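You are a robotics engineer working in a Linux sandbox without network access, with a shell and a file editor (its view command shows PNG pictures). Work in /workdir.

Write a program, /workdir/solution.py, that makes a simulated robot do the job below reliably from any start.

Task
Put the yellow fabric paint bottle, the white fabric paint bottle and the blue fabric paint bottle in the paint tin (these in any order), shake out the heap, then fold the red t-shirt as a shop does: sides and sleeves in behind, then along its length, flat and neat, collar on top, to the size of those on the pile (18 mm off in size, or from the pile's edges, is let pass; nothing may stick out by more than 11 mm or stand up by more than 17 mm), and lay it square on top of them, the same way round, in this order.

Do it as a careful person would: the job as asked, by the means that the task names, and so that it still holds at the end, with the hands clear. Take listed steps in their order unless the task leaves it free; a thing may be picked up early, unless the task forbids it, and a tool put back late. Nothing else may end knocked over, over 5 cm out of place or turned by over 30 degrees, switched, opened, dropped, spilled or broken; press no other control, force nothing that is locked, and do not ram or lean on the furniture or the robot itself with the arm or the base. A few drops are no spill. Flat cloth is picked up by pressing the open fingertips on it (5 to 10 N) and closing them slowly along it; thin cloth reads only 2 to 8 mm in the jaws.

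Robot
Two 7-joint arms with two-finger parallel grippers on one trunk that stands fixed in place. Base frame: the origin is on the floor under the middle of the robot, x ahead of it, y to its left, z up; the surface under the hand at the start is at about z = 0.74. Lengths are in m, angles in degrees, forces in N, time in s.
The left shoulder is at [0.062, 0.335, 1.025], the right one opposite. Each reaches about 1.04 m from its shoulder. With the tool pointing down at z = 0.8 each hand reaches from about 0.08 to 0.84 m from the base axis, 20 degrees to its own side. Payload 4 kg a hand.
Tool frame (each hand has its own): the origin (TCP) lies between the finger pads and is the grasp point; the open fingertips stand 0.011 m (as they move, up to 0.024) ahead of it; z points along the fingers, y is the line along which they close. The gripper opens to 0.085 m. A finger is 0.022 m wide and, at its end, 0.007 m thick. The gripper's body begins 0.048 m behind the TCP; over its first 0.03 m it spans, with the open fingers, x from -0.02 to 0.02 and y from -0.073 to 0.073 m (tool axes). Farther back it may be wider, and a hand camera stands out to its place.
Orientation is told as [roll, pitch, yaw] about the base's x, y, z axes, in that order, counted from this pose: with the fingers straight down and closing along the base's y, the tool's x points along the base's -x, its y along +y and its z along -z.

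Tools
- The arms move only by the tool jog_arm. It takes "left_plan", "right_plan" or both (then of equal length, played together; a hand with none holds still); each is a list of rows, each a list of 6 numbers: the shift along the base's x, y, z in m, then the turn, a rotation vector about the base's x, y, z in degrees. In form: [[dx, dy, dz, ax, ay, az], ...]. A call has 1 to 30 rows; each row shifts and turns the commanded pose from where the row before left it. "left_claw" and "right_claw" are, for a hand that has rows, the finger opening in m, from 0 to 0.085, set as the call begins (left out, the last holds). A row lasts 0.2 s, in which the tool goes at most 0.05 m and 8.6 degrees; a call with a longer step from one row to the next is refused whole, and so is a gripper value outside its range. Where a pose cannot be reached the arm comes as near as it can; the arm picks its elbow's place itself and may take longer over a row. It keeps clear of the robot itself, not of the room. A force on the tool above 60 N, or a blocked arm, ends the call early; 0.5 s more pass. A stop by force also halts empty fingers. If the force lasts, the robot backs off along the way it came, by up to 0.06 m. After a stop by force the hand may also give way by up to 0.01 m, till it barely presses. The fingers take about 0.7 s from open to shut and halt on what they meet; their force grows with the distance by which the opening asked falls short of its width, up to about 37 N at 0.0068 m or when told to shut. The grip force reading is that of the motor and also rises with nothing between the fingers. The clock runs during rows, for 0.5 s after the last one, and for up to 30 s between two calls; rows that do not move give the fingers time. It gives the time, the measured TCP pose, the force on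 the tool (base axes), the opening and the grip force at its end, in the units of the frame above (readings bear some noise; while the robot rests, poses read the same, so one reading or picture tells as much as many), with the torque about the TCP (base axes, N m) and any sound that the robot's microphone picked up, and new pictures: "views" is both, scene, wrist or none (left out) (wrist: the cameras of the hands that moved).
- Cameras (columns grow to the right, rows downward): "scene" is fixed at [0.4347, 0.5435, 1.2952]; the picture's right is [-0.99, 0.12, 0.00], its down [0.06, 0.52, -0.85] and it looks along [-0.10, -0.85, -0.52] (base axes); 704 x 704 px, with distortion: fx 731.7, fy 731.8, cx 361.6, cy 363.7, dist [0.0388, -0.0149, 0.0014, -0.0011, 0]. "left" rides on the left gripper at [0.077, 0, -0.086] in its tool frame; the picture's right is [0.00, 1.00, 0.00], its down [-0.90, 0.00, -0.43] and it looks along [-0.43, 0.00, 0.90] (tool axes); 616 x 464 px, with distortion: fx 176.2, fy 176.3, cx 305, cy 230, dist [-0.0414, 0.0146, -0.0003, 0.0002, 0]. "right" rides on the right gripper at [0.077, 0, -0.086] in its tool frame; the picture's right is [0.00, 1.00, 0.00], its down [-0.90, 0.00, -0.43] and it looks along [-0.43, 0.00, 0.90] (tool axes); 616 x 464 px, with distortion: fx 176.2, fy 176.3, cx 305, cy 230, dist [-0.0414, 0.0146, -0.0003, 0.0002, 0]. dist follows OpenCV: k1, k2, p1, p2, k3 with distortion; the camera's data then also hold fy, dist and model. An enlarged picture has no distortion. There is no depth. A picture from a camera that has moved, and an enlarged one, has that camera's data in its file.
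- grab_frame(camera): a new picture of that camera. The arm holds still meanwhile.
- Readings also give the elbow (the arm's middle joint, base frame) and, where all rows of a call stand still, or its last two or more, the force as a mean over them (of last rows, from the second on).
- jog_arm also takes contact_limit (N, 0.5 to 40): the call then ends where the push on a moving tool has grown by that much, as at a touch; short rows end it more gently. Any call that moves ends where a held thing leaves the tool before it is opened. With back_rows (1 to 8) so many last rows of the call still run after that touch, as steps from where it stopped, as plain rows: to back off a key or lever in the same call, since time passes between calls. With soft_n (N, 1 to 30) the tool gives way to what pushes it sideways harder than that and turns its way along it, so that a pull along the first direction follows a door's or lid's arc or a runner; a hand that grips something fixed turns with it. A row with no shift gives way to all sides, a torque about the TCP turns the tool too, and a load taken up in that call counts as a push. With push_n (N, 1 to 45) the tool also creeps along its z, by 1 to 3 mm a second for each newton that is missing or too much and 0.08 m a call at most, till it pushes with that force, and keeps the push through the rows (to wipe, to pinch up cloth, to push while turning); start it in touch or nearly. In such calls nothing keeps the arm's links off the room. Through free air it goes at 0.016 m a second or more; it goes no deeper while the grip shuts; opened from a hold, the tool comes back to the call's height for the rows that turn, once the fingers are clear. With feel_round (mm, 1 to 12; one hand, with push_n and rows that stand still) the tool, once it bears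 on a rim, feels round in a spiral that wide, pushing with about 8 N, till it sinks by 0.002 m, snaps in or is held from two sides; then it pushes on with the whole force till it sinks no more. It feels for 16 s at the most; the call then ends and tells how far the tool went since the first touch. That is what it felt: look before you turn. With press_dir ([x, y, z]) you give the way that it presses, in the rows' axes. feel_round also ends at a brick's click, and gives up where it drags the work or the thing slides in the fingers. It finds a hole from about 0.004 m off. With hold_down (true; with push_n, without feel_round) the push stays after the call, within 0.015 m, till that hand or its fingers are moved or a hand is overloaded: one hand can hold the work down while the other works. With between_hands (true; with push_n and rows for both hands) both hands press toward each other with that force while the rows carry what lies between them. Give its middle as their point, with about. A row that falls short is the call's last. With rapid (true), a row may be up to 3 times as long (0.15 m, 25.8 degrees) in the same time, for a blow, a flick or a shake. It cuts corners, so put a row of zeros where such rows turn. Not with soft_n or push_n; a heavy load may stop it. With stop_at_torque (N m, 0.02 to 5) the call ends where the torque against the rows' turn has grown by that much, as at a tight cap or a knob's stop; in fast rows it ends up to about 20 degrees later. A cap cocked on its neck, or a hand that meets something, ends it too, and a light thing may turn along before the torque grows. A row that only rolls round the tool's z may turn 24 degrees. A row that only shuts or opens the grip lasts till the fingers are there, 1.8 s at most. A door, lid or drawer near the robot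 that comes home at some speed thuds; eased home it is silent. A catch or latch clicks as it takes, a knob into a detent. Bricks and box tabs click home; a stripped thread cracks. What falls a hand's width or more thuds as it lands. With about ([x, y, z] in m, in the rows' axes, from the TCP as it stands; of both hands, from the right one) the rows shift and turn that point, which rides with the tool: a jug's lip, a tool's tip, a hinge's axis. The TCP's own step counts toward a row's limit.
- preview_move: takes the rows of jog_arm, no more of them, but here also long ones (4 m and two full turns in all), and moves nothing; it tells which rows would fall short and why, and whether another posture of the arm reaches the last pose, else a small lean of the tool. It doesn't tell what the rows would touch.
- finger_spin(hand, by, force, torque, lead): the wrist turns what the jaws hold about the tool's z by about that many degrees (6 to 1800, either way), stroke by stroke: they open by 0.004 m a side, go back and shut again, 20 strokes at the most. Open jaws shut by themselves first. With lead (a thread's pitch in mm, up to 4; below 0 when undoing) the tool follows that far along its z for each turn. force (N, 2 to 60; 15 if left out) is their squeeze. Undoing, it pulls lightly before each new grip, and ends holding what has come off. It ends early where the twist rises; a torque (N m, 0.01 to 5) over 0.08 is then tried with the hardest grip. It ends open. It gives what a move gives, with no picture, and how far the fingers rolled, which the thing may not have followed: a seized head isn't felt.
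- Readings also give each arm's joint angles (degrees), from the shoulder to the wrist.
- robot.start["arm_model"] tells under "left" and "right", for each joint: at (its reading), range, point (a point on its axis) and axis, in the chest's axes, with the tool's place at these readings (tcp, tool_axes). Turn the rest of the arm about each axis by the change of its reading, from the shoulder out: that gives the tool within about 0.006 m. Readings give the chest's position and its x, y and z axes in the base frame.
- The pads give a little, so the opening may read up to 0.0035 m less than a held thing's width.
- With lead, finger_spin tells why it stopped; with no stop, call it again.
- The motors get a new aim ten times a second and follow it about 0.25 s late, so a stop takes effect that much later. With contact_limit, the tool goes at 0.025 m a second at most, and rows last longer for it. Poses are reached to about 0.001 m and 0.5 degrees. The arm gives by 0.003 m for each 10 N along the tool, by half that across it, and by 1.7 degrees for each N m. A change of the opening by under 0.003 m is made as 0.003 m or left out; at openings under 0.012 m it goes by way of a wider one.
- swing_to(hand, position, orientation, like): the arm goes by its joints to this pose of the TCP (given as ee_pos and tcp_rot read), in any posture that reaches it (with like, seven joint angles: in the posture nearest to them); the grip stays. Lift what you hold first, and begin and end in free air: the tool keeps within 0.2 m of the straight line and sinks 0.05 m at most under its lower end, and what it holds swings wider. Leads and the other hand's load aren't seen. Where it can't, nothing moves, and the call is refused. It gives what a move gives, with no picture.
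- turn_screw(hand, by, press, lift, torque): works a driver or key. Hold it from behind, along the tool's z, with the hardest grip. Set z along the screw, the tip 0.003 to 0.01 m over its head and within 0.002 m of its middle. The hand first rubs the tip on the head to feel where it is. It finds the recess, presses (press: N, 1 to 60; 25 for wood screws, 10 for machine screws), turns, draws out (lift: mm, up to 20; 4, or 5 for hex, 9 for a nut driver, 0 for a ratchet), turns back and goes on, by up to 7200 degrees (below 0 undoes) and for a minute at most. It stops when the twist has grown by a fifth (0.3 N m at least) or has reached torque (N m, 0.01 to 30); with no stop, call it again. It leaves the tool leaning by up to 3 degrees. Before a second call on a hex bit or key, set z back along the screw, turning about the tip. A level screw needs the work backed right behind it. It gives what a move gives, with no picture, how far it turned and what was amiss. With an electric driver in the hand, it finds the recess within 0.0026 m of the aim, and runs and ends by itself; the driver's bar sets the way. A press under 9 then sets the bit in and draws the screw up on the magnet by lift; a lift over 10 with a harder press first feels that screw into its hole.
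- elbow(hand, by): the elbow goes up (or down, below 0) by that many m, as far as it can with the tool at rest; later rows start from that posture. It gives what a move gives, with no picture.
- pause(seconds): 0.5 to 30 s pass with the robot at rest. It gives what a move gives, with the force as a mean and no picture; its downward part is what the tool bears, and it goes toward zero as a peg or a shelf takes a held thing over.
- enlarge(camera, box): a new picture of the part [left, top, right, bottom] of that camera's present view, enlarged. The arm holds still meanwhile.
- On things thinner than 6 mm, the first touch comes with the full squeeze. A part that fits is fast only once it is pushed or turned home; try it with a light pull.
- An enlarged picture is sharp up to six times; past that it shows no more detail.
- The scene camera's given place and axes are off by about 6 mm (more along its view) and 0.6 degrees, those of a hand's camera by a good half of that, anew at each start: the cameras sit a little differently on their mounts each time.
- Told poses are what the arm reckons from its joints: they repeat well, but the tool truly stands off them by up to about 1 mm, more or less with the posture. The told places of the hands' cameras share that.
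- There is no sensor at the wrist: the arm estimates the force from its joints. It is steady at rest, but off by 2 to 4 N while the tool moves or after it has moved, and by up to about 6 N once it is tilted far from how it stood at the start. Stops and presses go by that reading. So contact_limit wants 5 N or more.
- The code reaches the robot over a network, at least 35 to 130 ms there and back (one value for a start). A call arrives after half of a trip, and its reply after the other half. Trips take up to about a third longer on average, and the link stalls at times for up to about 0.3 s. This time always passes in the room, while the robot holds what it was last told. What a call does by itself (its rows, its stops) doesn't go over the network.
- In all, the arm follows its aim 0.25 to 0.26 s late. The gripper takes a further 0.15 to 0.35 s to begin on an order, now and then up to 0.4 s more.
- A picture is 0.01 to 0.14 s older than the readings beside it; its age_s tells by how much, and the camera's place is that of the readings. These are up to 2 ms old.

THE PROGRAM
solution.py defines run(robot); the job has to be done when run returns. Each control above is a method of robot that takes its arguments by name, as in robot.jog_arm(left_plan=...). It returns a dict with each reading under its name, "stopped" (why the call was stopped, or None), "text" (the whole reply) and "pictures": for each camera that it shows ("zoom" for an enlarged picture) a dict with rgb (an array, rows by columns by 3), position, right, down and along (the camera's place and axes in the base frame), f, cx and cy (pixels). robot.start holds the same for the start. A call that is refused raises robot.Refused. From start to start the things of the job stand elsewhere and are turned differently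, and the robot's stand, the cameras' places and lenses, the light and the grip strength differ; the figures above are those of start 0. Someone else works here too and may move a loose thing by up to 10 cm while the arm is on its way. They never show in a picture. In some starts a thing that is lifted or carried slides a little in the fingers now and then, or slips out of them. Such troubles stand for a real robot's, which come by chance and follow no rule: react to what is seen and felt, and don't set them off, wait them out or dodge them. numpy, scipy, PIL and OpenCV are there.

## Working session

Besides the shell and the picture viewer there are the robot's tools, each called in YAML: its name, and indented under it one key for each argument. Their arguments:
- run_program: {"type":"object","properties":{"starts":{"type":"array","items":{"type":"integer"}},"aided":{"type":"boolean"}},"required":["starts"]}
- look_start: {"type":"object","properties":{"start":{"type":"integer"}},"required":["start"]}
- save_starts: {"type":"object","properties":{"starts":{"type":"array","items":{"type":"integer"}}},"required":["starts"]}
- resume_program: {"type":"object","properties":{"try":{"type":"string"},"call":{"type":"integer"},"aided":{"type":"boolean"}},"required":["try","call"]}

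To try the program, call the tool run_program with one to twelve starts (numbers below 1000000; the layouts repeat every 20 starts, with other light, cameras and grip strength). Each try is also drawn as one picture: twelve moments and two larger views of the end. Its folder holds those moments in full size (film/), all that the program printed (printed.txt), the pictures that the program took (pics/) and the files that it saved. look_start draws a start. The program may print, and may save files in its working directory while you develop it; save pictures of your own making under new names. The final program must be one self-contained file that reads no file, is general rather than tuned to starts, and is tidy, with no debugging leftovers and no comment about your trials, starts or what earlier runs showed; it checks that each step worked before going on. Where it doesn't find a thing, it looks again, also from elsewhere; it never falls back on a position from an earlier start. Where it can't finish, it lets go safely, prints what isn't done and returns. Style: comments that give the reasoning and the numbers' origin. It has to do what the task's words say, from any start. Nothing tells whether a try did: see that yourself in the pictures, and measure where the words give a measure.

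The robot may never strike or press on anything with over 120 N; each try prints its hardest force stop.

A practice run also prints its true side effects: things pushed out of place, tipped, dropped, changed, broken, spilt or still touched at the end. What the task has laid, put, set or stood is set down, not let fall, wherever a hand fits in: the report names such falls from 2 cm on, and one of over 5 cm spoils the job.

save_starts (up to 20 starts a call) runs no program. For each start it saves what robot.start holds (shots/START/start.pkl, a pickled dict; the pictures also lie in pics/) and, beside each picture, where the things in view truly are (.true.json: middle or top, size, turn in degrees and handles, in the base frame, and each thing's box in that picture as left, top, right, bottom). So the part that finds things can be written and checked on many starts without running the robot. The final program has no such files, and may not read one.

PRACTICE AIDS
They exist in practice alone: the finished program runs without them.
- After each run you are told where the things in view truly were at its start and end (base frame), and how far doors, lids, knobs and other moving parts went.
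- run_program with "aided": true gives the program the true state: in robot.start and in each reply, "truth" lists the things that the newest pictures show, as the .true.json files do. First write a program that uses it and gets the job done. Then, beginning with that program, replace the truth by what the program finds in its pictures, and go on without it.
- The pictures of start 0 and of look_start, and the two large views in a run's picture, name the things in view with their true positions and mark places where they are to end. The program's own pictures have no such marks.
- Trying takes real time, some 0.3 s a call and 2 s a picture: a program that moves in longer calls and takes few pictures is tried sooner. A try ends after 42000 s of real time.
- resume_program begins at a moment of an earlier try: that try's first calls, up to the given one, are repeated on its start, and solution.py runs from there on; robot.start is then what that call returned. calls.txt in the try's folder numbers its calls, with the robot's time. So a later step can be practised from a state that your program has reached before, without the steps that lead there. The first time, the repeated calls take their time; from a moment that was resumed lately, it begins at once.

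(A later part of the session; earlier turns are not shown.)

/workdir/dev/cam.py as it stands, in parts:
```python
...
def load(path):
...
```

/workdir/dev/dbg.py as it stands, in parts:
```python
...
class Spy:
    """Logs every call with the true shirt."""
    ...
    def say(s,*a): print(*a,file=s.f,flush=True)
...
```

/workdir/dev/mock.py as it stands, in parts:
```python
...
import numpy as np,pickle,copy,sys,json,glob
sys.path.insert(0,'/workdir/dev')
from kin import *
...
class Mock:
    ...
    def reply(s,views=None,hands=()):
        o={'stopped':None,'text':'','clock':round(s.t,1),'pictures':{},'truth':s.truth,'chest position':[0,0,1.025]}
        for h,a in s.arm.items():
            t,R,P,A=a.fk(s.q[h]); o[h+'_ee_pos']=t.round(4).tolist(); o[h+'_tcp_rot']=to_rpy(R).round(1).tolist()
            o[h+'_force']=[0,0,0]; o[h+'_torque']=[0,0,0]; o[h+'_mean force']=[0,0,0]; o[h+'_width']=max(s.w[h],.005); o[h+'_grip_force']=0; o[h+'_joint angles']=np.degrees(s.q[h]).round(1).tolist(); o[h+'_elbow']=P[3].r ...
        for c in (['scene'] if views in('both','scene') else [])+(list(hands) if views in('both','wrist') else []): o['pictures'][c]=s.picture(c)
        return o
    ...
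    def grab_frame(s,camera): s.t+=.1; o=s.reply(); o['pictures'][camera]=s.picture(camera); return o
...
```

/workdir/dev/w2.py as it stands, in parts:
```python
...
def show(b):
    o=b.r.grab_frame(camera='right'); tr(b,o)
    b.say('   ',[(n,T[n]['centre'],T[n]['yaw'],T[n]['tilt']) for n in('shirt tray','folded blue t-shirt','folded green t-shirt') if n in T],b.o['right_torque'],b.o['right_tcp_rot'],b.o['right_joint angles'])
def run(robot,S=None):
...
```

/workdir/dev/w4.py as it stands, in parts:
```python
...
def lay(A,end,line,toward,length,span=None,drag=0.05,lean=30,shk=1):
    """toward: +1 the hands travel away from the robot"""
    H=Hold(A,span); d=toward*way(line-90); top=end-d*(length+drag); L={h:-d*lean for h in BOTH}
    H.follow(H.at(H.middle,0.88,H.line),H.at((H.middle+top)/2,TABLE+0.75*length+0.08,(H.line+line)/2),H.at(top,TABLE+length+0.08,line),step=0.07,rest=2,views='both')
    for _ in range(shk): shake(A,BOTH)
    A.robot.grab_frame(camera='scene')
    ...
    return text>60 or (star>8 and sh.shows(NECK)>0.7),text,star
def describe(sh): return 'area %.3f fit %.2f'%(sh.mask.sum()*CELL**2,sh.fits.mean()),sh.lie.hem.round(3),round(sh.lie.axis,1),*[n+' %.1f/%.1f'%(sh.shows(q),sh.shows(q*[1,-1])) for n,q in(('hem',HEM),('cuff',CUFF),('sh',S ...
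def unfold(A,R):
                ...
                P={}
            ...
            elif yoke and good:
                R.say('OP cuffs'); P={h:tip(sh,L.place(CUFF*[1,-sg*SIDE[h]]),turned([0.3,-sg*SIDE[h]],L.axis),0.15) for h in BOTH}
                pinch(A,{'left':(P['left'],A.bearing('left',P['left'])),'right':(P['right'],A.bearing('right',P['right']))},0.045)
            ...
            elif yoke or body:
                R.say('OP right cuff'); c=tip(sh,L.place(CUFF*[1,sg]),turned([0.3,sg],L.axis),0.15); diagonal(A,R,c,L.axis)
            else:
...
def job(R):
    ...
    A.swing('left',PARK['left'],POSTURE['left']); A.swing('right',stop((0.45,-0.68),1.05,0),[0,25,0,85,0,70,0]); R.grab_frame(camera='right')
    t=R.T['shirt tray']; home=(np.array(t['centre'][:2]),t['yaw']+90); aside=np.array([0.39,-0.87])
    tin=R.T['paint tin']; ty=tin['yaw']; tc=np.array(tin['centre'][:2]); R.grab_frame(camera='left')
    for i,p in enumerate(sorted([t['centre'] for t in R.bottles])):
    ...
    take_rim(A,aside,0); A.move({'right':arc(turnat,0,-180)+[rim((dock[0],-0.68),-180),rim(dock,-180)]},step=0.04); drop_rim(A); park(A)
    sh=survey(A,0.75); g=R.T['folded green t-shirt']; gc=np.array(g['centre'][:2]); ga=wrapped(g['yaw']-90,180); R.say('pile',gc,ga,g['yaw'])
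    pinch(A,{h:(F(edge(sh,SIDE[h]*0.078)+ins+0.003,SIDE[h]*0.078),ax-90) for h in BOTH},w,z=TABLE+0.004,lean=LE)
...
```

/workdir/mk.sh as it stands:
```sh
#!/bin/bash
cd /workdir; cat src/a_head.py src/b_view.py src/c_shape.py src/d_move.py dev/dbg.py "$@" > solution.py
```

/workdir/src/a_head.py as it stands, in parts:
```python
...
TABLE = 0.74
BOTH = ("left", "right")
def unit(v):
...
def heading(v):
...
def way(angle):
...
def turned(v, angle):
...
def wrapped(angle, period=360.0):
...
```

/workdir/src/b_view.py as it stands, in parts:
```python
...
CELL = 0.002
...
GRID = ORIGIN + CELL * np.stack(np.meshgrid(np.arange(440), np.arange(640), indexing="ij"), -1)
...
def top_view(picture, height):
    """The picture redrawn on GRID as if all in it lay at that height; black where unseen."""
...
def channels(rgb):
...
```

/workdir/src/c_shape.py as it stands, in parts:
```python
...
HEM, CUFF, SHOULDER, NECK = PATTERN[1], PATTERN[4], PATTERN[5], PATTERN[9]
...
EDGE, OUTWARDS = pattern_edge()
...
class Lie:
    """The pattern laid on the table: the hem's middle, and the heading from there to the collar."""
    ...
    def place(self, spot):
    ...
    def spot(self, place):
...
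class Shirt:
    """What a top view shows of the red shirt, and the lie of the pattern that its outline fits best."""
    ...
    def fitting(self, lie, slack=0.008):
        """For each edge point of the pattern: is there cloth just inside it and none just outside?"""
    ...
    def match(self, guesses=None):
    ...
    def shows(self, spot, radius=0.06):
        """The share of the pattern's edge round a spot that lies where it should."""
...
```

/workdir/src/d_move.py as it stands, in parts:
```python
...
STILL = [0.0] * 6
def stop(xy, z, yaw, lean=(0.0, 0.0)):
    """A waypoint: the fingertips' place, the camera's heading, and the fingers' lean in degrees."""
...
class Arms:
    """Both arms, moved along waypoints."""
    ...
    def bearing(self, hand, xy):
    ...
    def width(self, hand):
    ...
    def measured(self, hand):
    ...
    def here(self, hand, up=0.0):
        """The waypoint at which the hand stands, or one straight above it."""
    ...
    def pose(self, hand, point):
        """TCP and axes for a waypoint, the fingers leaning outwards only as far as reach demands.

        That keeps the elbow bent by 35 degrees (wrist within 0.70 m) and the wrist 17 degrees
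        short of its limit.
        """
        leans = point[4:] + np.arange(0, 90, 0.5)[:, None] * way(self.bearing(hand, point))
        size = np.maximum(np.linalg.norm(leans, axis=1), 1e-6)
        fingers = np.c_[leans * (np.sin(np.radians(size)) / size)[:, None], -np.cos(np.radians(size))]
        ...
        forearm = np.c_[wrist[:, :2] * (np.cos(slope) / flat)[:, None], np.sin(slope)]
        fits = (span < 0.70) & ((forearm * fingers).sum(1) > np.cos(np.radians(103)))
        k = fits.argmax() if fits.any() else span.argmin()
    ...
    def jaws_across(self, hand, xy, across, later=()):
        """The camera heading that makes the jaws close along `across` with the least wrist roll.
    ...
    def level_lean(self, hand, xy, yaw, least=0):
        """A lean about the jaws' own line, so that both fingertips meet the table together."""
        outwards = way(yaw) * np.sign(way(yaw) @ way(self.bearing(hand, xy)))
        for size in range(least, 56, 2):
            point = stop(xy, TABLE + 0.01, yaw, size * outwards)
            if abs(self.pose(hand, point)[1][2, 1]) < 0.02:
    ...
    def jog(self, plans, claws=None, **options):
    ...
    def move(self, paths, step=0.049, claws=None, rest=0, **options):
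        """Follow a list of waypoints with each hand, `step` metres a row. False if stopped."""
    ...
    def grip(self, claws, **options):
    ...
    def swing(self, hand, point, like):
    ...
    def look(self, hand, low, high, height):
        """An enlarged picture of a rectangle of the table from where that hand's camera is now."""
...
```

```bash
cd /workdir && python3 - <<'E'
import re
s=open('src/d_move.py').read()
s=s.replace('''        """TCP and axes for a waypoint, the fingers leaning outwards only as far as reach demands.

        That keeps the elbow bent by 35 degrees (wrist within 0.70 m) and the wrist 17 degrees
        short of its limit.
        """
        leans = point[4:] + np.arange(0, 90, 0.5)[:, None] * way(self.bearing(hand, point))
''','''        """TCP and axes for a waypoint, the fingers leaning out or in only as far as reach demands.

        That keeps the elbow bent by 35 to 140 degrees (wrist 0.27 to 0.70 m from the shoulder)
        and the wrist 14 degrees short of its limit.
        """
        extra = np.array(sorted(np.arange(-40, 90, 0.5), key=abs))
        leans = point[4:] + extra[:, None] * way(self.bearing(hand, point))
''')
s=s.replace("fits = (span < 0.70) & (","fits = (span > 0.27) & (span < 0.70) & (")
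s=s.replace('''        for size in range(least, 56, 2):
            point = stop(xy, TABLE + 0.01, yaw, size * outwards)''','''        for size in sorted(range(-30, 56, 2), key=lambda size: abs(size - least)):
            point = stop(xy, TABLE + 0.01, yaw, size * outwards)''')
open('src/d_move.py','w').write(s)
E
cat > dev/w5.py <<'E'
PARK={'left':stop((0.50,0.20),1.0,-15),'right':stop((0.48,-0.33),1.15,0,(5,0))}
POSTURE={'left':[20,22,0,84,0,75,0],'right':[0,12,0,70,0,95,0]}
SIDE={'left':1,'right':-1}
WORK=Lie((0.285,-0.39),15)
V={}
class Slipped(Exception): pass
def is_yellow(rgb):
    r,g,b=channels(rgb); return (g>1.7*b+5)&(g>0.62*r)
def is_print(rgb):
    r,g,b=channels(rgb); return (g>0.62*r)
def park(A,claw=0.085):
    l=A.here('left'); r=A.here('right'); r[2]=max(r[2],0.92)
    l[:2]+=min(0.1,max(0,-0.22-l[1]))*unit([-0.2,1]); l[2]=max(l[2],0.88)
    A.move({'left':[l,PARK['left']],'right':[r,PARK['right']]},step=0.09,claws={h:claw for h in BOTH},rest=1)
    for h in BOTH:
        q=A.state[h+'_joint angles']
        if abs(q[2])>35 or q[5]<10: A.swing(h,PARK[h],POSTURE[h]); A.robot.say('reset',q,A.state[h+'_joint angles'])
def survey(A,z=0.745): return Shirt(top_view(A.look('right',(0.21,-0.72),(0.92,0.04),z),z))
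def closeup(A,c,h,z=0.75): return Shirt(top_view(A.look('right',np.array(c)-h,np.array(c)+h,z),z))
def pinch(A,G,w,z=TABLE,lean={}):
    P={}
    for h,(c,y) in G.items():
        l=A.level_lean(h,c,y,lean.get(h,0))
        z0=z+0.004+0.011*np.sin(np.radians(np.linalg.norm(l)))
        P[h]=[stop(c,z+0.13,y,l),stop(c,z0+0.05,y,l),stop(c,z0,y,l)]
    A.move(P,claws={h:w for h in G},views='wrist')
    A.jog({h:[STILL]*3 for h in G},push_n=V.get('push',7))
    A.grip({h:0 for h in G},push_n=V.get('push',7),views='wrist')
    if min(A.width(h) for h in G)<0.0008: raise Slipped()
def release(A,hands,w=0.04):
    A.grip({h:w for h in hands},views='wrist')
    P={}
    for h in hands:
        q=A.here(h); q[:3]-=0.03*A.measured(h)[1][:,2]; q[2]+=0.015; P[h]=[q]
    A.move(P)
def go(A,P,**kw):
    if not A.move(P,**kw): raise Slipped()
def shake(A,hands,a=0.06):
    if not A.jog({h:[[0,0,-a,0,0,0],STILL,[0,0,a,0,0,0],STILL] for h in hands},rapid=True): raise Slipped()
def rim(c,a): return stop(np.array(c)+0.133*way(a+90),0.747,a)
def take_rim(A,c,a):
    q=rim(c,a); A.move({'right':[q+[0,0,0.15,0,0,0],q+[0,0,0.015,0,0,0]]},claws={'right':0.022},step=0.049); A.move({'right':[q]},contact_limit=8); A.grip({'right':0})
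def drop_rim(A):
    A.grip({'right':0.022}); A.move({'right':[A.here('right',0.13)]})
def route(*stops):
    S=np.array(stops,float); return [rim(p[:2],p[2]) for a,b in zip(S,S[1:]) for p in np.linspace(a,b,int(abs(a[2]-b[2])/10)+2)[1:]]
class Hold:
    def __init__(s,A,span=None):
        s.A=A; s.first={h:A.here(h) for h in BOTH}; d=s.first['left']-s.first['right']
        s.middle,s.line=(s.first['left']+s.first['right'])[:2]/2,heading(d); s.span=span or np.linalg.norm(d[:3])
    def at(s,mid,z,line,lean={}):
        return {h:stop(mid+SIDE[h]*s.span/2*way(line),z,s.first[h][3]+wrapped(line-s.line),lean.get(h,(0,0))) for h in BOTH}
    def follow(s,*stops,**kw): go(s.A,{h:[q[h] for q in stops] for h in BOTH},**kw)
def lay(A,end,line,toward,length,span=None,drag=0.05,lean=30,shk=1):
    """toward: +1 the hands travel away from the robot"""
    H=Hold(A,span); d=toward*way(line-90); top=end-d*(length+drag); L={h:-d*lean for h in BOTH}
    H.follow(H.at(H.middle,0.88,H.line),H.at((H.middle+top)/2,TABLE+0.75*length+0.08,(H.line+line)/2),H.at(top,TABLE+length+0.08,line),step=0.07,rest=1)
    for _ in range(shk): shake(A,BOTH)
    A.robot.grab_frame(camera='scene')
    H.follow(H.at(top+d*0.01,TABLE+length,line),H.at(end-d*(length-0.05),TABLE+length-0.04,line),H.at(end-d*0.04,TABLE+0.05,line,L),H.at(end,TABLE+0.014,line,L))
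    release(A,BOTH); park(A)
def tip(sh,near,direction,radius=0.1,depth=0.035):
    P=sh.points[np.linalg.norm(sh.points-near,axis=1)<radius]; P=P if len(P) else sh.points
    t=P[(P@direction).argmax()]; return sh.points[np.linalg.norm(sh.points-t,axis=1)<depth].mean(0)
def trail(A,R):
    y=A.here('right')[3]
    go(A,{'right':[A.here('right',0.15),stop((0.68,-0.05),1.39,y)],'left':[A.here('left'),stop((0.5,0.3),1.05,-15)]},step=0.08,rest=1)
    shake(A,['right'],0.08)
    go(A,{'right':[stop((0.68,-0.05),1.30,y),stop((0.55,-0.62),0.84,y)],'left':[A.here('left'),stop((0.60,-0.05),0.98,-35,(12,-10))]})
    sh=Shirt(top_view(A.look('left',(0.45,-0.45),(0.85,0.1),0.745),0.745)); r=A.here('right')
    t=sh.outline[np.linalg.norm(sh.outline-r[:2],axis=1).argmax()]; c=tip(sh,t,unit(t-r[:2]),0.05,0.04)
    span=np.linalg.norm(np.r_[c,TABLE]-r[:3]); R.say('tail',t,c,span); return c,span
def diagonal(A,R,c,across,least=1):
    for k in range(3):
        pinch(A,{'right':(c,A.jaws_across('right',c,across))},0.05)
        c,span=trail(A,R)
        if (span>0.42 and k+1>=least) or k==2: break
        A.move({'right':[A.here('right',-0.06)],'left':[PARK['left']]}); release(A,['right'],0.06); across=0
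    pinch(A,{'left':(c,A.bearing('left',c))},0.05)
    span=min(Hold(A).span,0.52); lay(A,np.array([0.37,-0.20])-span/2*way(108),108,-1,0.33,span,0.04,0)
def face_up(sh):
    q=sh.lie.spot(GRID); mid=(abs(q[...,1])<0.07)&(sh.field<-0.012)
    text=(is_print(sh.view)&~is_yellow(sh.view)&mid&(abs(q[...,0]-0.235)<0.03)).sum(); star=(is_yellow(sh.view)&mid&(abs(q[...,0]-0.33)<0.06)).sum()
    return text>60 or (star>8 and sh.shows(NECK)>0.7),int(text),int(star)
def describe(sh): return 'area %.3f fit %.2f'%(sh.mask.sum()*CELL**2,sh.fits.mean()),sh.lie.hem.round(3),round(sh.lie.axis,1),*[n+' %.1f/%.1f'%(sh.shows(q),sh.shows(q*[1,-1])) for n,q in(('hem',HEM),('cuff',CUFF),('sh',SHOULDER),('neck',NECK))]
def unfold(A,R):
    hems=0; far=False
    for n in range(7):
        sh=survey(A).match(); L=sh.lie; up,*cnt=face_up(sh); R.say('STATE',*describe(sh),up,cnt)
        loose=sh.fitting(L,0.022); part=lambda q,r:loose[np.linalg.norm(EDGE-q,axis=1)<r].mean()
        area=sh.mask.sum()*CELL**2; body=area>0.1 and min(sh.shows(HEM*[1,s],0.12) for s in(1,-1))>0.4 and min(part(HEM*[1,s],0.15) for s in(1,-1))>0.8; yoke=area>0.075 and sh.shows(NECK,0.09)>0.75
        sg=1 if up else -1
        good=sg*np.cos(np.radians(L.axis))<0
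        if hems and body and good and (part(NECK,0.16)>0.9 or hems>1): return sh
        if time.time()-R.t0>5400: return
        try:
            if body and good:
                R.say('OP hem',far); P={}
                for h in BOTH:
                    s=-sg*SIDE[h]; t=tip(sh,L.place(HEM*[1,s]),turned([-1,s],L.axis),0.06,0.004); P[h]=t+turned([0.012,-s*0.016],L.axis)
                pinch(A,{h:(P[h],A.jaws_across(h,P[h],L.axis)) for h in BOTH},0.04)
                if far:
                    H=Hold(A); e=WORK.place([0.015,0]); m=lambda f:H.middle+f*(e-H.middle); ln=WORK.axis+90; LE={h:10*way(WORK.axis) for h in BOTH}
                    H.follow(H.at(m(0.1),0.82,H.line),H.at(m(0.8),TABLE+0.2,ln),H.at(m(0.95),0.82,ln,LE),H.at(e,TABLE+0.012,ln,LE),views='scene'); release(A,BOTH); park(A)
                else: lay(A,WORK.place([0.018,0]),WORK.axis+90,-1,0.45,None,0.08,10)
                hems+=1; far=False
            elif yoke and good:
                R.say('OP cuffs'); P={h:tip(sh,L.place(CUFF*[1,-sg*SIDE[h]]),turned([0.3,-sg*SIDE[h]],L.axis),0.15) for h in BOTH}
                pinch(A,{h:(P[h],A.bearing(h,P[h])) for h in BOTH},0.045); far=V.get('low')
                if far: lay(A,WORK.place([0.56,-0.04]),WORK.axis+90,1,0.34,None,0.06,0)
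                else: lay(A,np.array([0.68,-0.37]),90,1,0.34,None,0.06,0)
            elif yoke or body:
                R.say('OP right cuff'); c=tip(sh,L.place(CUFF*[1,sg]),turned([0.3,sg],L.axis),0.15); diagonal(A,R,c,L.axis)
            else:
                m=sh.points.mean(0); d=np.linalg.norm(sh.outline-m,axis=1); t=sh.outline[d.argmax()]; R.say('OP heap',m,t,d.max())
                diagonal(A,R,tip(sh,t,unit(t-m),0.05,0.04),heading(t-m)+90,2 if n==0 else 1)
        except Slipped:
            R.say('SLIPPED'); release(A,BOTH,0.06); park(A)
def fold_over(A,T,z,lean,rise=0.42,low=None):
    P={}
    for h in T:
        a=A.here(h); d=T[h]-a[:2]; n=np.linalg.norm(d); l=lean.get(h,a[4:]); S=lambda f,zz,k:stop(a[:2]+f*d,zz,a[3],a[4:]+k*(l-a[4:]))
        if low: P[h]=[S(0.04,TABLE+0.7*low,0),S(0.2,TABLE+low,0.3),S(0.75,TABLE+low,1),S(0.94,z+0.025,1),S(1,z,1)]
        else: P[h]=[S(0.15,TABLE+0.012+0.2*n,0),S(0.5,TABLE+0.012+rise*n,0.5),S(0.85,z+0.18*n,1),S(1,z,1)]
    if low:
        go(A,{h:p[:3] for h,p in P.items()},step=0.04,views='both'); P={h:p[3:] for h,p in P.items()}
    go(A,P,step=0.035); release(A,list(T),0.03)
def edges(sh,L,vs=(0.03,0.12,0.22,0.32,0.40)):
    q=L.spot(sh.outline); return np.array([[f(q[abs(q[:,0]-v)<0.008,1],default=0) for v in vs] for f in(max,min)])
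def refit(A,R,L,tag):
    sh=survey(A).match([L]); R.say(tag,*describe(sh),'edges',edges(sh,sh.lie).round(3).tolist()); return sh
def sleeve_spot(sh,sg):
    if sh.shows(CUFF*[1,sg],0.04)>0.8: return np.array([0.337,sg*0.253])
    return np.array([0.33,edges(sh,sh.lie,[0.33])[int(sg<0),0]-sg*0.014])
def roll_out(A,R,sh):
    for sg in(-1,1):
        L=sh.lie; q=sleeve_spot(sh,sg); p=L.place(q); y=A.jaws_across('right',p,L.axis+90); pinch(A,{'right':(p,y)},0.04)
        e=L.place(q+[-0.02,-0.15]) if sg<0 else WORK.place([0.337,max(q[1],0.24)])
        go(A,{'right':[stop(p+0.2*(e-p),0.79,y),stop(e,0.79,y),stop(e,0.755,y)]},step=0.035); release(A,['right'],0.03); park(A)
        sh=survey(A).match(); R.say('ROLLED',*describe(sh))
    return sh
def side_fold(A,R,sh,sg,c):
    L=sh.lie; w=0.035; across=L.axis+90; back=35*sg*way(across)
    t=L.spot(tip(sh,L.place(HEM*[1,sg]),turned([-1,sg],L.axis),0.12,0.004)); hem=t+[0.022,-sg*0.01]
    mirror=lambda q:L.place([q[0],2*sg*c-q[1]])
    G=lambda h,q:(L.place(q),A.jaws_across(h,L.place(q),across))
    cuff=sleeve_spot(sh,sg); R.say('spots',hem,cuff)
    def alone(q):
        pinch(A,{'right':G('right',q)},w); fold_over(A,{'right':mirror(q)},TABLE+0.016,{'right':back+A.here('right')[4:]})
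    if V.get('two') and sg>0:
        pinch(A,{'left':G('left',cuff),'right':G('right',hem)},w); fold_over(A,{'right':mirror(hem),'left':mirror(cuff)},TABLE+0.016,{'right':back+A.here('right')[4:],'left':np.zeros(2)})
    elif V.get('two'):
        hem=t+[0.012,0.012]; p=L.place(hem); y=L.axis-90
        pinch(A,{'left':(p,y),'right':G('right',cuff)},w,lean={'left':44}); fold_over(A,{'left':mirror(hem)-0.012*way(across),'right':mirror(cuff)},TABLE+0.022,{'right':back,'left':64*way(y)})
    else:
        alone(hem); park(A); sh=refit(A,R,L,'HALF'); L=sh.lie; cuff=sleeve_spot(sh,sg); alone(cuff)
    park(A); return refit(A,R,L,'SIDE')
def box(ol,axis):
    (cx,cy),(a,b),t=cv2.minAreaRect(ol.astype(np.float32)); t2=axis+wrapped(t-axis,90); q=turned(ol,-t2); lo,hi=q.min(0),q.max(0)
    return turned((lo+hi)/2,t2),t2,hi-lo
def midline(sh,L,vs):
    e=edges(sh,L,vs); k,b=np.polyfit(vs,e.mean(0),1); return Lie(L.place([0,b]),L.axis+np.degrees(k))
def end(sh,L,u,f,r=0.011):
    q=L.spot(sh.outline); return f(q[abs(q[:,1]-u)<r,0])
def collar_over(A,R,sh):
    L=midline(sh,sh.lie,np.arange(0.08,0.42,0.03)); e=edges(sh,L); R.say('STRIP',L.hem,L.axis,e.round(3).tolist())
    neck=end(sh,L,0,max,0.09); hem=np.median([end(sh,L,u,min) for u in np.linspace(-0.07,0.07,8)]); mode=V['collar']; w={'corner':0.04,'wide':0.06,'across':0.04,'neck':0.04}[mode]; Q={}
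    for h in BOTH:
        s=SIDE[h]; u=e[int(s<0),4]-s*{'corner':0.012,'wide':0.022,'across':0.012,'neck':0.042}[mode]
        Q[h]=np.array([end(sh,L,u,max,0.004)-{'corner':0.012,'wide':0.02,'across':0.014,'neck':0.014}[mode],u])
    R.say('neck',neck,'hem',hem,Q); y=L.axis-(0 if mode=='across' else 90)
    pinch(A,{h:(L.place(Q[h]),y) for h in BOTH},w,lean={} if mode=='across' else {'left':28,'right':-10})
    LE={h:(50 if mode=='across' else 25)*way(L.axis)+(0 if h=='left' else 25)*way(L.axis+90)-(0 if h=='right' else 15)*way(L.axis+90) for h in BOTH}
    fold_over(A,{h:L.place([hem+neck-Q[h][0],Q[h][1]+SIDE[h]*0.004]) for h in BOTH},TABLE+0.022,LE,low=V.get('rise')); park(A); return L
def transfer(A,R,L,aside):
    sh=closeup(A,L.place([0.12,0]),0.19,0.755); c,ax,size=box(sh.outline,L.axis); R.say('PACKET',c,ax,size); R.grab_frame(camera='scene')
    if abs(ax-WORK.axis)>15 or size.max()>0.33: return
    K=Lie(c,ax); da=WORK.axis-180; dock=WORK.place([WORK.spot(sh.outline)[:,0].max()+0.035+0.155,WORK.spot(c)[1]]); out=dock+0.06*way(WORK.axis)
    take_rim(A,aside,0); A.move({'right':route((*aside,0),(0.42,-0.80,0),(0.46,-0.79,-120),(0.59,-0.73,-120),(0.707,-0.525,-120),(0.79,-0.38,-120),(*out,da),(*dock,da))},step=0.04); drop_rim(A); park(A)
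    survey(A); g=R.T['folded green t-shirt']; G=Lie(g['centre'][:2],wrapped(g['yaw']-90,180)); R.say('pile',G.hem,G.axis,'dock',dock,R.T['shirt tray']['centre'])
    w=V.get('tw',0.04); ins=w/2-0.008; Q={}
    for h in BOTH:
        u=SIDE[h]*(size[1]/2-0.025); Q[h]=np.array([end(sh,K,u,max)-ins,u])
    pinch(A,{h:(K.place(Q[h]),ax-90) for h in BOTH},w,z=TABLE+0.002,lean={'left':20,'right':-10})
    P={}; hi=V.get('ramp',0.10)
    for h in BOTH:
        a=A.here(h); e=G.place(Q[h]); S=lambda f,z:stop(a[:2]+f*(e-a[:2]),z,a[3]+f*(G.axis-ax),a[4:])
        P[h]=[S(0,0.78),S(0.1,0.825),S(0.45,0.787+hi),S(0.7,0.787+hi),S(0.95,0.815),S(1,0.799)]
    go(A,{h:p[:4] for h,p in P.items()},step=0.03,views='both'); go(A,{h:p[4:] for h,p in P.items()},step=0.03); release(A,BOTH,0.035); park(A)
    def judge(tag):
        g=R.T['folded green t-shirt']; c=np.array(g['centre'][:2]); A.move({'right':[stop(c-[0.08,0],1.10,0,(5,0))]},step=0.09,rest=1); sh=closeup(A,c,0.18,0.80)
        g=R.T['folded green t-shirt']; G=Lie(g['centre'][:2],wrapped(g['yaw']-90,180)); q=G.spot(sh.outline); R.say(tag,G.hem,G.axis,q.min(0),q.max(0),R.T['folded blue t-shirt']['centre'],R.T['shirt tray']['centre'])
        A.move({'right':[stop(c-[0.08,0.12],1.10,0,(5,0))]},step=0.09,rest=1); closeup(A,c,0.18,0.80); R.grab_frame(camera='scene')
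    judge('LAID'); return dock,da,judge
def run(robot,S=None):
    S=int(os.getcwd().split('start')[-1]) if S is None else S
    R=Spy(robot); V.clear(); V.update(VARIANTS[S])
    try: job(R)
    except Exception: R.say(traceback.format_exc())
VARIANTS={0:dict(collar='corner',rise=0.09,ramp=0.05),1:dict(roll=1,collar='wide',rise=0.09,ramp=0.10),6:dict(low=1,two=1,collar='across',rise=0.11,ramp=0.07,tw=0.05),
          8:dict(low=1,collar='neck',rise=0.09,ramp=0.13),14:dict(two=1,collar='corner',rise=0.17,ramp=0.10,tw=0.03),15:dict(roll=1,two=1,collar='wide',rise=0.15,ramp=0.05,tw=0.05)}
def job(R):
    A=Arms(R)
    A.swing('left',PARK['left'],POSTURE['left']); A.swing('right',PARK['right'],POSTURE['right'])
    for y in(-85,85,0):
        A.move({'right':[PARK['right']+[0,0,0,y,0,0]]},step=0.09,rest=2); survey(A)
    A.move({'right':[stop((0.36,-0.68),1.08,0,(5,0))]},step=0.09,rest=2); A.look('right',(0.22,-0.95),(0.65,-0.45),0.76)
    t=R.T['shirt tray']; home=(np.array(t['centre'][:2]),t['yaw']+90); aside=np.array([0.39,-0.87])
    A.move({'left':[stop((0.40,0.0),1.0,0,(5,0))]},rest=2); A.look('left',(0.25,-0.2),(0.68,0.2),0.76)
    A.move({'left':[stop((0.40,0.12),1.0,0,(5,0))]},rest=2); A.look('left',(0.25,-0.2),(0.68,0.2),0.76)
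    tin=R.T['paint tin']; ty=tin['yaw']; tc=np.array(tin['centre'][:2])
    for i,p in enumerate(sorted([t['centre'] for t in R.bottles])):
        q=tc+way(ty)*0.04*(i-1)
        A.move({'left':[stop(p,0.846,ty),stop(p,0.766,ty)]},claws={'left':0.06}); A.grip({'left':0.026})
        A.move({'left':[stop(p,0.816,ty),stop(q,0.816,ty),stop(q,0.766,ty)]}); A.grip({'left':0.046}); A.move({'left':[stop(q,0.846,ty)]})
    A.move({'left':[stop((0.40,0.0),1.0,0,(5,0))]},rest=2); A.look('left',(0.25,-0.2),(0.68,0.2),0.76)
    A.move({'left':[PARK['left']]})
    take_rim(A,*home); A.move({'right':[rim(aside,0)]},step=0.035); drop_rim(A); park(A)
    sh=unfold(A,R)
    if sh is None: return
    closeup(A,WORK.place([0.33,0]),0.28)
    if V.get('roll'): sh=roll_out(A,R,sh)
    sh=side_fold(A,R,sh,-1,0.114); first=-edges(sh,sh.lie)[1,2:].mean(); sh=side_fold(A,R,sh,1,np.clip(0.222-first,0.10,0.128)); closeup(A,WORK.place([0.24,0]),0.26)
    L=collar_over(A,R,sh); r=transfer(A,R,L,aside)
    if r is None: return
    dock,da,judge=r; take_rim(A,dock,da)
    A.move({'right':route((*dock,da),(0.56,-0.5,da),(0.47,-0.66,home[1]),(*home[0],home[1]))},step=0.04); drop_rim(A); A.look('right',(0.25,-0.9),(0.6,-0.5),0.8); judge('HOME')
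E
./mk.sh dev/w5.py; cat > /tmp/t5.py <<'E'
import sys,os; sys.path[:0]=['/workdir','/workdir/dev']; os.chdir('/tmp')
from mock import *; import solution as so, cv2
from cam import load
def poly(P):
    m=np.zeros(so.GRID.shape[:2]+(3,),np.uint8); cv2.fillPoly(m,[np.round((np.array(P)-so.ORIGIN)[:,::-1]/so.CELL).astype(np.int32)],(150,50,50)); return m
tv=lambda f:so.top_view(load('/workdir/runs/'+f+'_zoom.png'),0.745)
for S in map(int,sys.argv[1:]):
    open('log.txt','w')
    m=Mock(1); th={}
    for f in('1/pics/000_right','0/pics/000_left'):
        for t in json.load(open(f'/workdir/shots/{f}.true.json'))['things']: th[t['name'],'centre' in t,t['centre'][0] if 'bottle' in t['name'] else 0]=t
    m.truth=m.start['truth']=list(th.values())
    L=so.WORK; cut=lambda lo,hi,L=L:poly(L.place(np.clip(so.PATTERN,lo,hi)))
    v=so.VARIANTS[S]
    T=poly(L.place(so.PATTERN)); C=cut([0,-1],[0.36,1],so.Lie(L.place([0.22,-0.04]),15) if v.get('low') else so.Lie((0.35,-0.37),0)); heap=tv('007_start0/pics/038'); tail=tv('007_start0/pics/045'); D2=tv('007_start2/pics/056')
    half=cut([0,-.105],[1,1]); strip=cut([0,-.105],[1,.105]); pk=cut([0,-.105],[.24,.105])
    seq=[heap]*4+[tail,tail,D2,C,T,T]+([poly(so.Lie(L.hem,-5).place(so.PATTERN)),T] if v.get('roll') else [])+([half,strip] if v.get('two') else [T,half,half,strip])+[strip]+[pk]*6
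    def view(*a):
        if len(seq)==5: th['folded green t-shirt',True,0].update(centre=[*L.place([0.434,0]),0.777],yaw=105)
        if len(seq)==3: th['folded green t-shirt',True,0].update(centre=[0.43,-0.7,0.777],yaw=-90)
        return seq.pop(0)
    old=so.top_view; so.top_view=view; print('start',S); so.run(m,S); so.top_view=old
    os.system("grep -v '^[0-9]* [a-z]' log.txt | cut -c1-200")
E
python3 /tmp/t5.py 0 2>&1 | cut -c1-170 | tail -130
```

```text
  #20 t=41.4 rows=1 err=0.000 v=0 clr=0.083 rightgrip-table r[3, 39, -10, 114, 13, 28, 75]
  #21 t=44.2 rows=11 err=0.000 v=93 clr=0.157 rightgrip-table l[7, 18, 4, 80, -1, 82, 12] r[16, 21, -17, 36, 10, 69, 70]
  #22 t=45.6 rows=4 err=0.000 v=121 clr=0.211 rightwrist-upper r[16, 21, -17, 36, 10, 69, 70]
  #23 t=49.8 rows=18 err=0.000 v=42 clr=0.179 rightgrip-table l[32, 38, -4, 61, 1, 65, 0] r[-37, 45, -12, 74, 10, 62, 121]
  #24 t=51.7 rows=6 err=0.000 v=25 clr=0.119 rightgrip-table l[18, 22, 2, 84, -1, 75, -1] r[-37, 50, -11, 77, 11, 54, 121]
  #25 t=53.5 rows=1 err=0.000 v=0 clr=0.119 rightgrip-table r[-37, 50, -11, 77, 11, 54, 121]
  #26 t=54.3 rows=1 err=0.000 v=28 clr=0.164 rightgrip-table r[-37, 46, -12, 75, 10, 60, 121]
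  #27 t=57.3 rows=12 err=0.000 v=31 clr=0.083 rightgrip-table r[11, 55, -9, 74, 9, 52, 69]
  #28 t=58.5 rows=3 err=0.000 v=0 clr=0.083 rightgrip-table r[11, 55, -9, 74, 9, 52, 69]
  #29 t=60.3 rows=1 err=0.000 v=0 clr=0.083 rightgrip-table r[11, 55, -9, 74, 9, 52, 69]
  #30 t=62.9 rows=10 err=0.000 v=89 clr=0.156 rightgrip-table l[7, 18, 5, 80, -1, 82, 13] r[19, 21, -12, 36, 7, 69, 63]
  #31 t=64.3 rows=4 err=0.000 v=121 clr=0.211 rightwrist-upper r[18, 21, -12, 36, 7, 69, 63]
  #32 t=68.5 rows=18 err=0.000 v=42 clr=0.179 rightgrip-table l[33, 38, -3, 61, 1, 65, 0] r[-35, 45, -8, 74, 6, 61, 116]
  #33 t=70.6 rows=7 err=0.000 v=59 clr=0.081 leftgrip-table l[41, 70, -3, 39, 3, 60, -1]
  #34 t=71.8 rows=3 err=0.000 v=0 clr=0.081 leftgrip-table l[41, 70, -3, 39, 3, 60, -1]
  #35 t=73.6 rows=1 err=0.000 v=0 clr=0.081 leftgrip-table l[41, 70, -3, 39, 3, 60, -1]
  #36 t=76.2 rows=10 err=0.000 v=92 clr=0.146 leftgrip-table l[32, 40, 1, 39, -1, 64, -17] r[-17, 44, -12, 35, 11, 58, 128]
  #37 t=77.6 rows=4 err=0.000 v=66 clr=0.176 rightgrip-wall l[32, 40, 1, 39, -1, 64, -17] r[-17, 44, -12, 35, 11, 58, 128]
  #38 t=80.7 rows=12 err=0.000 v=69 clr=0.093 leftgrip-table l[60, 56, 1, 67, -1, 57, -44] r[-41, 50, -12, 84, 12, 48, 143]
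  #39 t=82.5 rows=1 err=0.000 v=0 clr=0.093 leftgrip-table l[60, 56, 1, 67, -1, 57, -44] r[-41, 50, -12, 84, 12, 48, 143]
  #40 t=83.3 rows=1 err=0.000 v=28 clr=0.119 leftupper-post l[60, 53, 1, 65, -1, 62, -45] r[-41, 46, -13, 82, 11, 53, 144]
  #41 t=86.1 rows=11 err=0.000 v=95 clr=0.119 leftupper-post l[20, 22, 5, 84, -2, 75, 1] r[-1, 11, -2, 71, 0, 93, 0]
  #42 t=89.2 rows=12 err=0.000 v=52 clr=0.078 leftgrip-table l[41, 71, -1, 39, 0, 52, 0] r[-29, 52, 10, 80, -11, 49, 8]
  #43 t=90.4 rows=3 err=0.000 v=0 clr=0.078 leftgrip-table l[41, 71, -1, 39, 0, 52, 0] r[-29, 52, 10, 80, -11, 49, 8]
  #44 t=92.2 rows=1 err=0.000 v=0 clr=0.078 leftgrip-table l[41, 71, -1, 39, 0, 52, 0] r[-29, 52, 10, 80, -11, 49, 8]
  #45 t=94.8 rows=10 err=0.000 v=47 clr=0.101 leftfore-post l[65, 26, 1, 47, 0, 102, -39] r[-39, 5, 14, 76, -1, 99, 35]
  #46 t=96.2 rows=4 err=0.000 v=70 clr=0.100 leftfore-post l[65, 26, 1, 47, 0, 102, -39] r[-39, 5, 14, 76, -1, 99, 35]
  #47 t=99.5 rows=13 err=0.000 v=51 clr=0.088 leftgrip-table l[37, 69, 2, 39, -2, 58, -11] r[-21, 66, 7, 45, -7, 69, 10]
  #48 t=101.3 rows=1 err=0.000 v=0 clr=0.088 leftgrip-table l[37, 69, 2, 39, -2, 58, -11] r[-21, 66, 7, 45, -7, 69, 10]
  #49 t=102.1 rows=1 err=0.000 v=26 clr=0.132 leftgrip-table l[37, 65, 2, 40, -2, 61, -11] r[-21, 63, 8, 43, -7, 75, 9]
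  #50 t=104.1 rows=7 err=0.000 v=73 clr=0.191 leftgrip-table l[19, 22, 4, 84, -2, 75, 0] r[0, 11, 1, 71, 0, 93, 0]
  #51 t=107.6 rows=14 err=0.000 v=43 clr=0.083 leftgrip-table l[54, 59, -14, 65, 14, 58, 21] r[-23, 35, 13, 123, -19, 23, -38]
  #52 t=108.8 rows=3 err=0.000 v=0 clr=0.083 leftgrip-table l[54, 59, -14, 65, 14, 58, 21] r[-23, 35, 13, 123, -19, 23, -38]
  #53 t=110.6 rows=1 err=0.000 v=0 clr=0.083 leftgrip-table l[54, 59, -14, 65, 14, 58, 21] r[-23, 35, 13, 123, -19, 23, -38]
  #54 t=113.8 rows=13 err=0.000 v=99 clr=0.142 Lcam-Rbox l[26, 37, -13, 38, 12, 48, 40] r[1, 34, 17, 37, -15, 58, -65]
  #55 t=115.2 rows=4 err=0.000 v=79 clr=0.194 Lcam-Rbox l[26, 37, -13, 38, 12, 48, 40] r[1, 34, 17, 37, -15, 58, -64]
  #56 t=119.5 rows=18 err=0.000 v=76 clr=0.057 leftupper-post l[73, 55, -6, 71, 18, 55, -12] r[-46, 32, -2, 130, -32, 15, 0]
  #57 t=121.3 rows=1 err=0.000 v=0 clr=0.057 leftupper-post l[73, 55, -6, 71, 18, 55, -12] r[-46, 32, -2, 130, -32, 15, 0]
  #58 t=122.1 rows=1 err=0.000 v=48 clr=0.054 Lfore-Rupper l[73, 51, -7, 70, 17, 61, -11] r[-41, 24, 5, 129, -27, 24, -5]
  #59 t=124.3 rows=8 err=0.000 v=90 clr=0.057 Lfore-Rupper l[22, 22, 9, 84, -3, 75, 2] r[-8, 11, -10, 71, 2, 93, -2]
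  #60 t=127.3 rows=11 err=0.000 v=43 clr=0.083 rightgrip-table r[-36, 35, 0, 123, 0, 22, 51]
  #61 t=128.5 rows=3 err=0.000 v=0 clr=0.083 rightgrip-table r[-36, 35, 0, 123, 0, 22, 51]
  #62 t=130.3 rows=1 err=0.000 v=0 clr=0.083 rightgrip-table r[-36, 35, 0, 123, 0, 22, 51]
  #63 t=132.1 rows=6 err=0.000 v=106 clr=0.063 rightgrip-table r[42, 44, 44, 141, 5, 9, 4]
  #64 t=133.9 rows=1 err=0.000 v=0 clr=0.063 rightgrip-table r[42, 44, 44, 141, 5, 9, 4]
  #65 t=134.7 rows=1 err=0.000 v=52 clr=0.104 rightgrip-table r[50, 37, 50, 139, 7, 19, 3]
  #66 t=136.5 rows=6 err=0.000 v=95 clr=0.126 rightwrist-upper l[22, 22, 9, 84, -3, 75, 2] r[47, 17, 68, 73, -17, 96, 17]
  swing right [-0. 11.  0. 71. -0. 93.  0.] 0.0
  #68 t=142.4 rows=11 err=0.000 v=38 clr=0.083 rightgrip-table r[-19, 62, 1, 54, -1, 63, 35]
  #69 t=143.6 rows=3 err=0.000 v=0 clr=0.083 rightgrip-table r[-19, 62, 1, 54, -1, 63, 35]
  #70 t=145.4 rows=1 err=0.000 v=0 clr=0.083 rightgrip-table r[-19, 62, 1, 54, -1, 63, 35]
  #71 t=148.2 rows=11 err=0.000 v=42 clr=0.054 rightgrip-table r[38, 56, 23, 85, 21, 49, -24]
  #72 t=150.0 rows=1 err=0.000 v=0 clr=0.054 rightgrip-table r[38, 56, 23, 85, 21, 49, -24]
  #73 t=150.8 rows=1 err=0.000 v=26 clr=0.094 rightgrip-table r[40, 53, 23, 83, 20, 54, -23]
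  #74 t=152.6 rows=6 err=0.000 v=60 clr=0.173 Lgrip-Rfore l[22, 22, 9, 84, -3, 75, 2] r[18, 11, 24, 72, -5, 93, 5]
  #75 t=155.5 rows=11 err=0.000 v=55 clr=0.082 rightgrip-table r[30, 31, 4, 140, -9, 15, -2]
  #76 t=156.7 rows=3 err=0.000 v=0 clr=0.082 rightgrip-table r[30, 31, 4, 140, -9, 15, -2]
  #77 t=158.5 rows=1 err=0.000 v=0 clr=0.082 rightgrip-table r[30, 31, 4, 140, -9, 15, -2]
  #78 t=160.3 rows=6 err=0.000 v=106 clr=0.055 rightgrip-table r[-37, 43, -12, 125, -20, 42, 59]
  #79 t=162.1 rows=1 err=0.000 v=0 clr=0.055 rightgrip-table r[-37, 43, -12, 125, -20, 42, 59]
  #80 t=162.9 rows=1 err=0.000 v=44 clr=0.095 rightgrip-table r[-38, 37, -11, 122, -18, 51, 57]
  #81 t=164.7 rows=6 err=0.000 v=82 clr=0.170 rightwrist-upper      shirt [[0.497, -0.43, 0.742], [0.468, -0.385, 0.742], [0.475, -0.252, 0.741], [0.548, -0.376, 0.745]] 
STATE area 0.028 fit 0.12 [ 0.165 -0.181] -4.5 hem 0.0/0.0 cuff 0.0/0.5 sh 0.0/0.7 neck 0.0/0.0 False [0, 0]
OP heap [ 0.47612187 -0.3555083 ] [ 0.46  -0.236] 0.1205908334133786
tail [ 0.63  -0.154] [ 0.62647541 -0.17597268] 0.4615287112966969
tail [ 0.63  -0.154] [ 0.62647541 -0.17597268] 0.4615287112966969
STATE area 0.098 fit 0.39 [ 0.247 -0.288] -24.4 hem 0.0/0.0 cuff 0.9/0.0 sh 1.0/0.8 neck 1.0/1.0 False [0, 0]
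OP cuffs
STATE area 0.143 fit 0.68 [ 0.349 -0.368] -0.0 hem 1.0/1.0 cuff 0.8/0.8 sh 0.0/0.0 neck 0.0/0.0 False [0, 0]
OP hem None
STATE area 0.181 fit 0.99 [ 0.287 -0.387] 15.0 hem 1.0/1.0 cuff 1.0/1.0 sh 1.0/1.0 neck 1.0/1.0 False [0, 0]
spots [ 0.02109065 -0.16352047] [ 0.337 -0.253]
reset [46.9, 16.8, 68.2, 72.5, -17.3, 95.9, 17.3] [-0.2, 10.9, 0.0, 71.0, -0.0, 93.1, 0.2]
HALF area 0.181 fit 0.99 [ 0.287 -0.387] 15.0 hem 1.0/1.0 cuff 1.0/1.0 sh 1.0/1.0 neck 1.0/1.0 edges [[0.175, 0.176, 0.178, 0.262, 0.211], [-0.176, -0.177, -0.178, -0.265
SIDE area 0.141 fit 0.62 [ 0.285 -0.384] 15.0 hem 1.0/0.0 cuff 1.0/0.0 sh 1.0/0.1 neck 1.0/1.0 edges [[0.172, 0.173, 0.174, 0.258, 0.209], [-0.113, -0.113, -0.113, -0.112
spots [0.02144512 0.15907613] [0.337 0.253]
HALF area 0.141 fit 0.62 [ 0.285 -0.384] 15.0 hem 1.0/0.0 cuff 1.0/0.0 sh 1.0/0.1 neck 1.0/1.0 edges [[0.172, 0.173, 0.174, 0.258, 0.209], [-0.113, -0.113, -0.113, -0.112
SIDE area 0.101 fit 0.24 [ 0.283 -0.384] 14.8 hem 0.0/0.0 cuff 0.0/0.0 sh 0.0/0.1 neck 1.0/1.0 edges [[0.104, 0.104, 0.105, 0.104, 0.105], [-0.114, -0.113, -0.113, -0.112
STRIP [ 0.28475645 -0.38894865] 15.072392682538776 [[0.109, 0.109, 0.109, 0.108, 0.108], [-0.109, -0.109, -0.109, -0.108, -0.109]]
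neck 0.4773436708641291 hem -0.001673020728253676 {'left': array([0.43259707, 0.09649209]), 'right': array([ 0.43213871, -0.09662385])}
reset [42.9, 24.3, 40.4, 84.6, -16.0, 76.9, 13.6] [17.5, 21.6, 1.7, 83.6, -0.7, 74.8, -0.7]
reset [-41.6, 20.2, -64.3, 69.6, 20.0, 95.9, -17.5] [-0.2, 10.9, 0.0, 71.0, -0.0, 93.1, 0.2]
PACKET [ 0.40283265 -0.35705887] 14.981632232666016 [0.24841391 0.21782817]
pile [ 0.70421181 -0.27767253] 15.0 dock [ 0.70634382 -0.27573329] [0.443, -0.695, 0.747]
LAID [ 0.70421181 -0.27767253] 15.0 [-0.4358625  -0.10760302] [-0.18743872  0.11027283] [0.446, -0.69, 0.756] [0.443, -0.695, 0.747]
HOME [ 0.43 -0.7 ] 0.0 [-0.172  0.208] [0.118 0.478] [0.446, -0.69, 0.756] [0.443, -0.695, 0.747]
 l[22, 22, 9, 84, -3, 75, 2] r[-13, 12, -16, 71, 4, 93, -3]
  #82 t=167.6 rows=11 err=0.000 v=31 clr=0.083 rightgrip-table r[20, 53, -18, 81, 19, 49, -29]
  #83 t=168.8 rows=3 err=0.000 v=0 clr=0.083 rightgrip-table r[20, 53, -18, 81, 19, 49, -29]
  #84 t=170.6 rows=1 err=0.000 v=0 clr=0.083 rightgrip-table r[20, 53, -18, 81, 19, 49, -29]
  #85 t=173.6 rows=12 err=0.000 v=38 clr=0.054 rightgrip-table r[-31, 69, -35, 60, 2, 73, 26]
  #86 t=175.4 rows=1 err=0.000 v=0 clr=0.054 rightgrip-table r[-31, 69, -35, 60, 2, 73, 26]
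  #87 t=176.2 rows=1 err=0.000 v=29 clr=0.094 rightgrip-table r[-32, 67, -36, 56, 1, 79, 26]
  #88 t=178.0 rows=6 err=0.000 v=73 clr=0.174 rightgrip-table l[22, 22, 9, 84, -3, 75, 2] r[-25, 14, -34, 70, 8, 94, -7]
  #89 t=181.2 rows=12 err=0.000 v=50 clr=0.078 leftgrip-table l[28, 70, -13, 44, -10, 46, 50] r[-12, 70, -14, 40, 4, 75, -69]
  #90 t=182.4 rows=3 err=0.000 v=0 clr=0.078 leftgrip-table l[28, 70, -13, 44, -10, 46, 50] r[-12, 70, -14, 40, 4, 75, -69]
  #91 t=184.2 rows=1 err=0.000 v=0 clr=0.078 leftgrip-table l[28, 70, -13, 44, -10, 46, 50] r[-12, 70, -14, 40, 4, 75, -69]
!!#92 t=186.6 rows=9 err=0.000 v=68 clr=-0.009 leftupper-post l[85, 50, 25, 78, 8, 38, -2] r[-72, 43, -41, 112, -14, 39, -25]
!!#93 t=188.0 rows=4 err=0.000 v=17 clr=-0.069 leftupper-post l[96, 57, 27, 79, 7, 35, -13] r[-84, 50, -37, 121, -8, 32, -14]
!!#94 t=189.8 rows=1 err=0.000 v=0 clr=-0.069 leftupper-post l[96, 57, 27, 79, 7, 35, -13] r[-84, 50, -37, 121, -8, 32, -14]
!!#95 t=190.6 rows=1 err=0.000 v=40 clr=-0.082 leftupper-post l[98, 52, 28, 80, 8, 39, -13] r[-87, 45, -39, 119, -9, 40, -14]
!!#96 t=192.8 rows=8 err=0.000 v=92 clr=-0.068 leftfore-post l[43, 24, 40, 85, -16, 77, 14] r[-42, 20, -64, 70, 20, 96, -17]
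  swing left [17. 22.  2. 84. -1. 75. -1.] 0.0
  swing right [-0. 11.  0. 71. -0. 93.  0.] 0.0
  #99 t=202.2 rows=13 err=0.000 v=33 clr=0.101 rightgrip-table r[-45, 46, 11, 90, -11, 46, 60]
  #100 t=203.0 rows=1 err=0.000 v=9 clr=0.086 rightgrip-table r[-45, 47, 11, 90, -11, 44, 60]
  #101 t=204.8 rows=1 err=0.000 v=0 clr=0.086 rightgrip-table r[-45, 47, 11, 90, -11, 44, 60]
  #102 t=211.4 rows=30 err=0.000 v=45 clr=0.059 rightgrip-table r[0, 75, 37, 37, -44, 50, -95]
  #103 t=213.6 rows=8 err=0.000 v=42 clr=0.060 rightgrip-table r[7, 71, 44, 43, -43, 77, -142]
  #104 t=215.4 rows=1 err=0.000 v=0 clr=0.086 rightgrip-table r[7, 71, 44, 43, -43, 77, -142]
  #105 t=216.6 rows=3 err=0.000 v=25 clr=0.129 rightgrip-table r[6, 63, 46, 37, -40, 89, -145]
  #106 t=219.8 rows=13 err=0.000 v=75 clr=0.211 rightwrist-upper l[17, 22, 2, 84, -1, 75, -1] r[16, 11, 22, 72, -4, 93, 4]
  #107 t=222.9 rows=12 err=0.000 v=30 clr=0.064 Lcam-Rbox l[43, 60, -15, 67, 6, 37, 23] r[1, 48, 28, 95, -37, 53, -30]
  #108 t=224.1 rows=3 err=0.000 v=0 clr=0.064 Lcam-Rbox l[43, 60, -15, 67, 6, 37, 23] r[1, 48, 28, 95, -37, 53, -30]
  #109 t=225.9 rows=1 err=0.000 v=0 clr=0.064 Lcam-Rbox l[43, 60, -15, 67, 6, 37, 23] r[1, 48, 28, 95, -37, 53, -30]
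  #110 t=228.5 rows=10 err=0.000 v=51 clr=0.064 Lcam-Rbox l[28, 66, -19, 37, 4, 53, 41] r[1, 65, 30, 36, -36, 87, -58]
  #111 t=229.9 rows=4 err=0.000 v=27 clr=0.083 Lcam-Rbox l[22, 73, -22, 37, 4, 38, 50] r[3, 68, 28, 36, -40, 69, -57]
  #112 t=231.7 rows=1 err=0.000 v=0 clr=0.092 Lcam-Rbox l[22, 73, -22, 37, 4, 38, 50] r[3, 68, 28, 36, -40, 69, -57]
  #113 t=232.5 rows=1 err=0.000 v=30 clr=0.112 Lcam-Rbox l[21, 67, -23, 43, 4, 37, 49] r[2, 65, 29, 36, -40, 72, -58]
  #114 t=234.5 rows=7 err=0.000 v=72 clr=0.120 Lcam-Rbox l[15, 22, -3, 83, 1, 75, -2] r[18, 11, 24, 72, -5, 93, 5]
  #115 t=235.7 rows=3 err=0.000 v=71 clr=0.210 rightwrist-upper r[15, 33, 23, 48, -13, 96, 2]
  #116 t=237.0 rows=3 err=0.000 v=33 clr=0.210 rightwrist-upper r[3, 34, 23, 47, -14, 96, 14]
  #117 t=242.4 rows=23 err=0.000 v=42 clr=0.101 rightgrip-table r[7, 70, 46, 43, -44, 78, -142]
  #118 t=243.2 rows=1 err=0.000 v=7 clr=0.086 rightgrip-table r[7, 71, 46, 43, -44, 77, -142]
  #119 t=245.0 rows=1 err=0.000 v=0 clr=0.086 rightgrip-table r[7, 71, 46, 43, -44, 77, -142]
  #120 t=251.6 rows=30 err=0.000 v=41 clr=0.086 rightgrip-table r[-35, 38, 0, 113, 0, 29, 56]
  #121 t=253.4 rows=1 err=0.000 v=0 clr=0.086 rightgrip-table r[-35, 38, 0, 113, 0, 29, 56]
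  #122 t=254.6 rows=3 err=0.000 v=37 clr=0.129 rightgrip-table r[-35, 24, 0, 105, 0, 51, 56]
  #123 t=256.1 rows=4 err=0.000 v=79 clr=0.209 rightwrist-upper r[-50, 19, 8, 69, -7, 89, 57]
  #124 t=257.4 rows=3 err=0.000 v=79 clr=0.207 rightwrist-upper r[-59, 36, 9, 42, -10, 100, 64]
```

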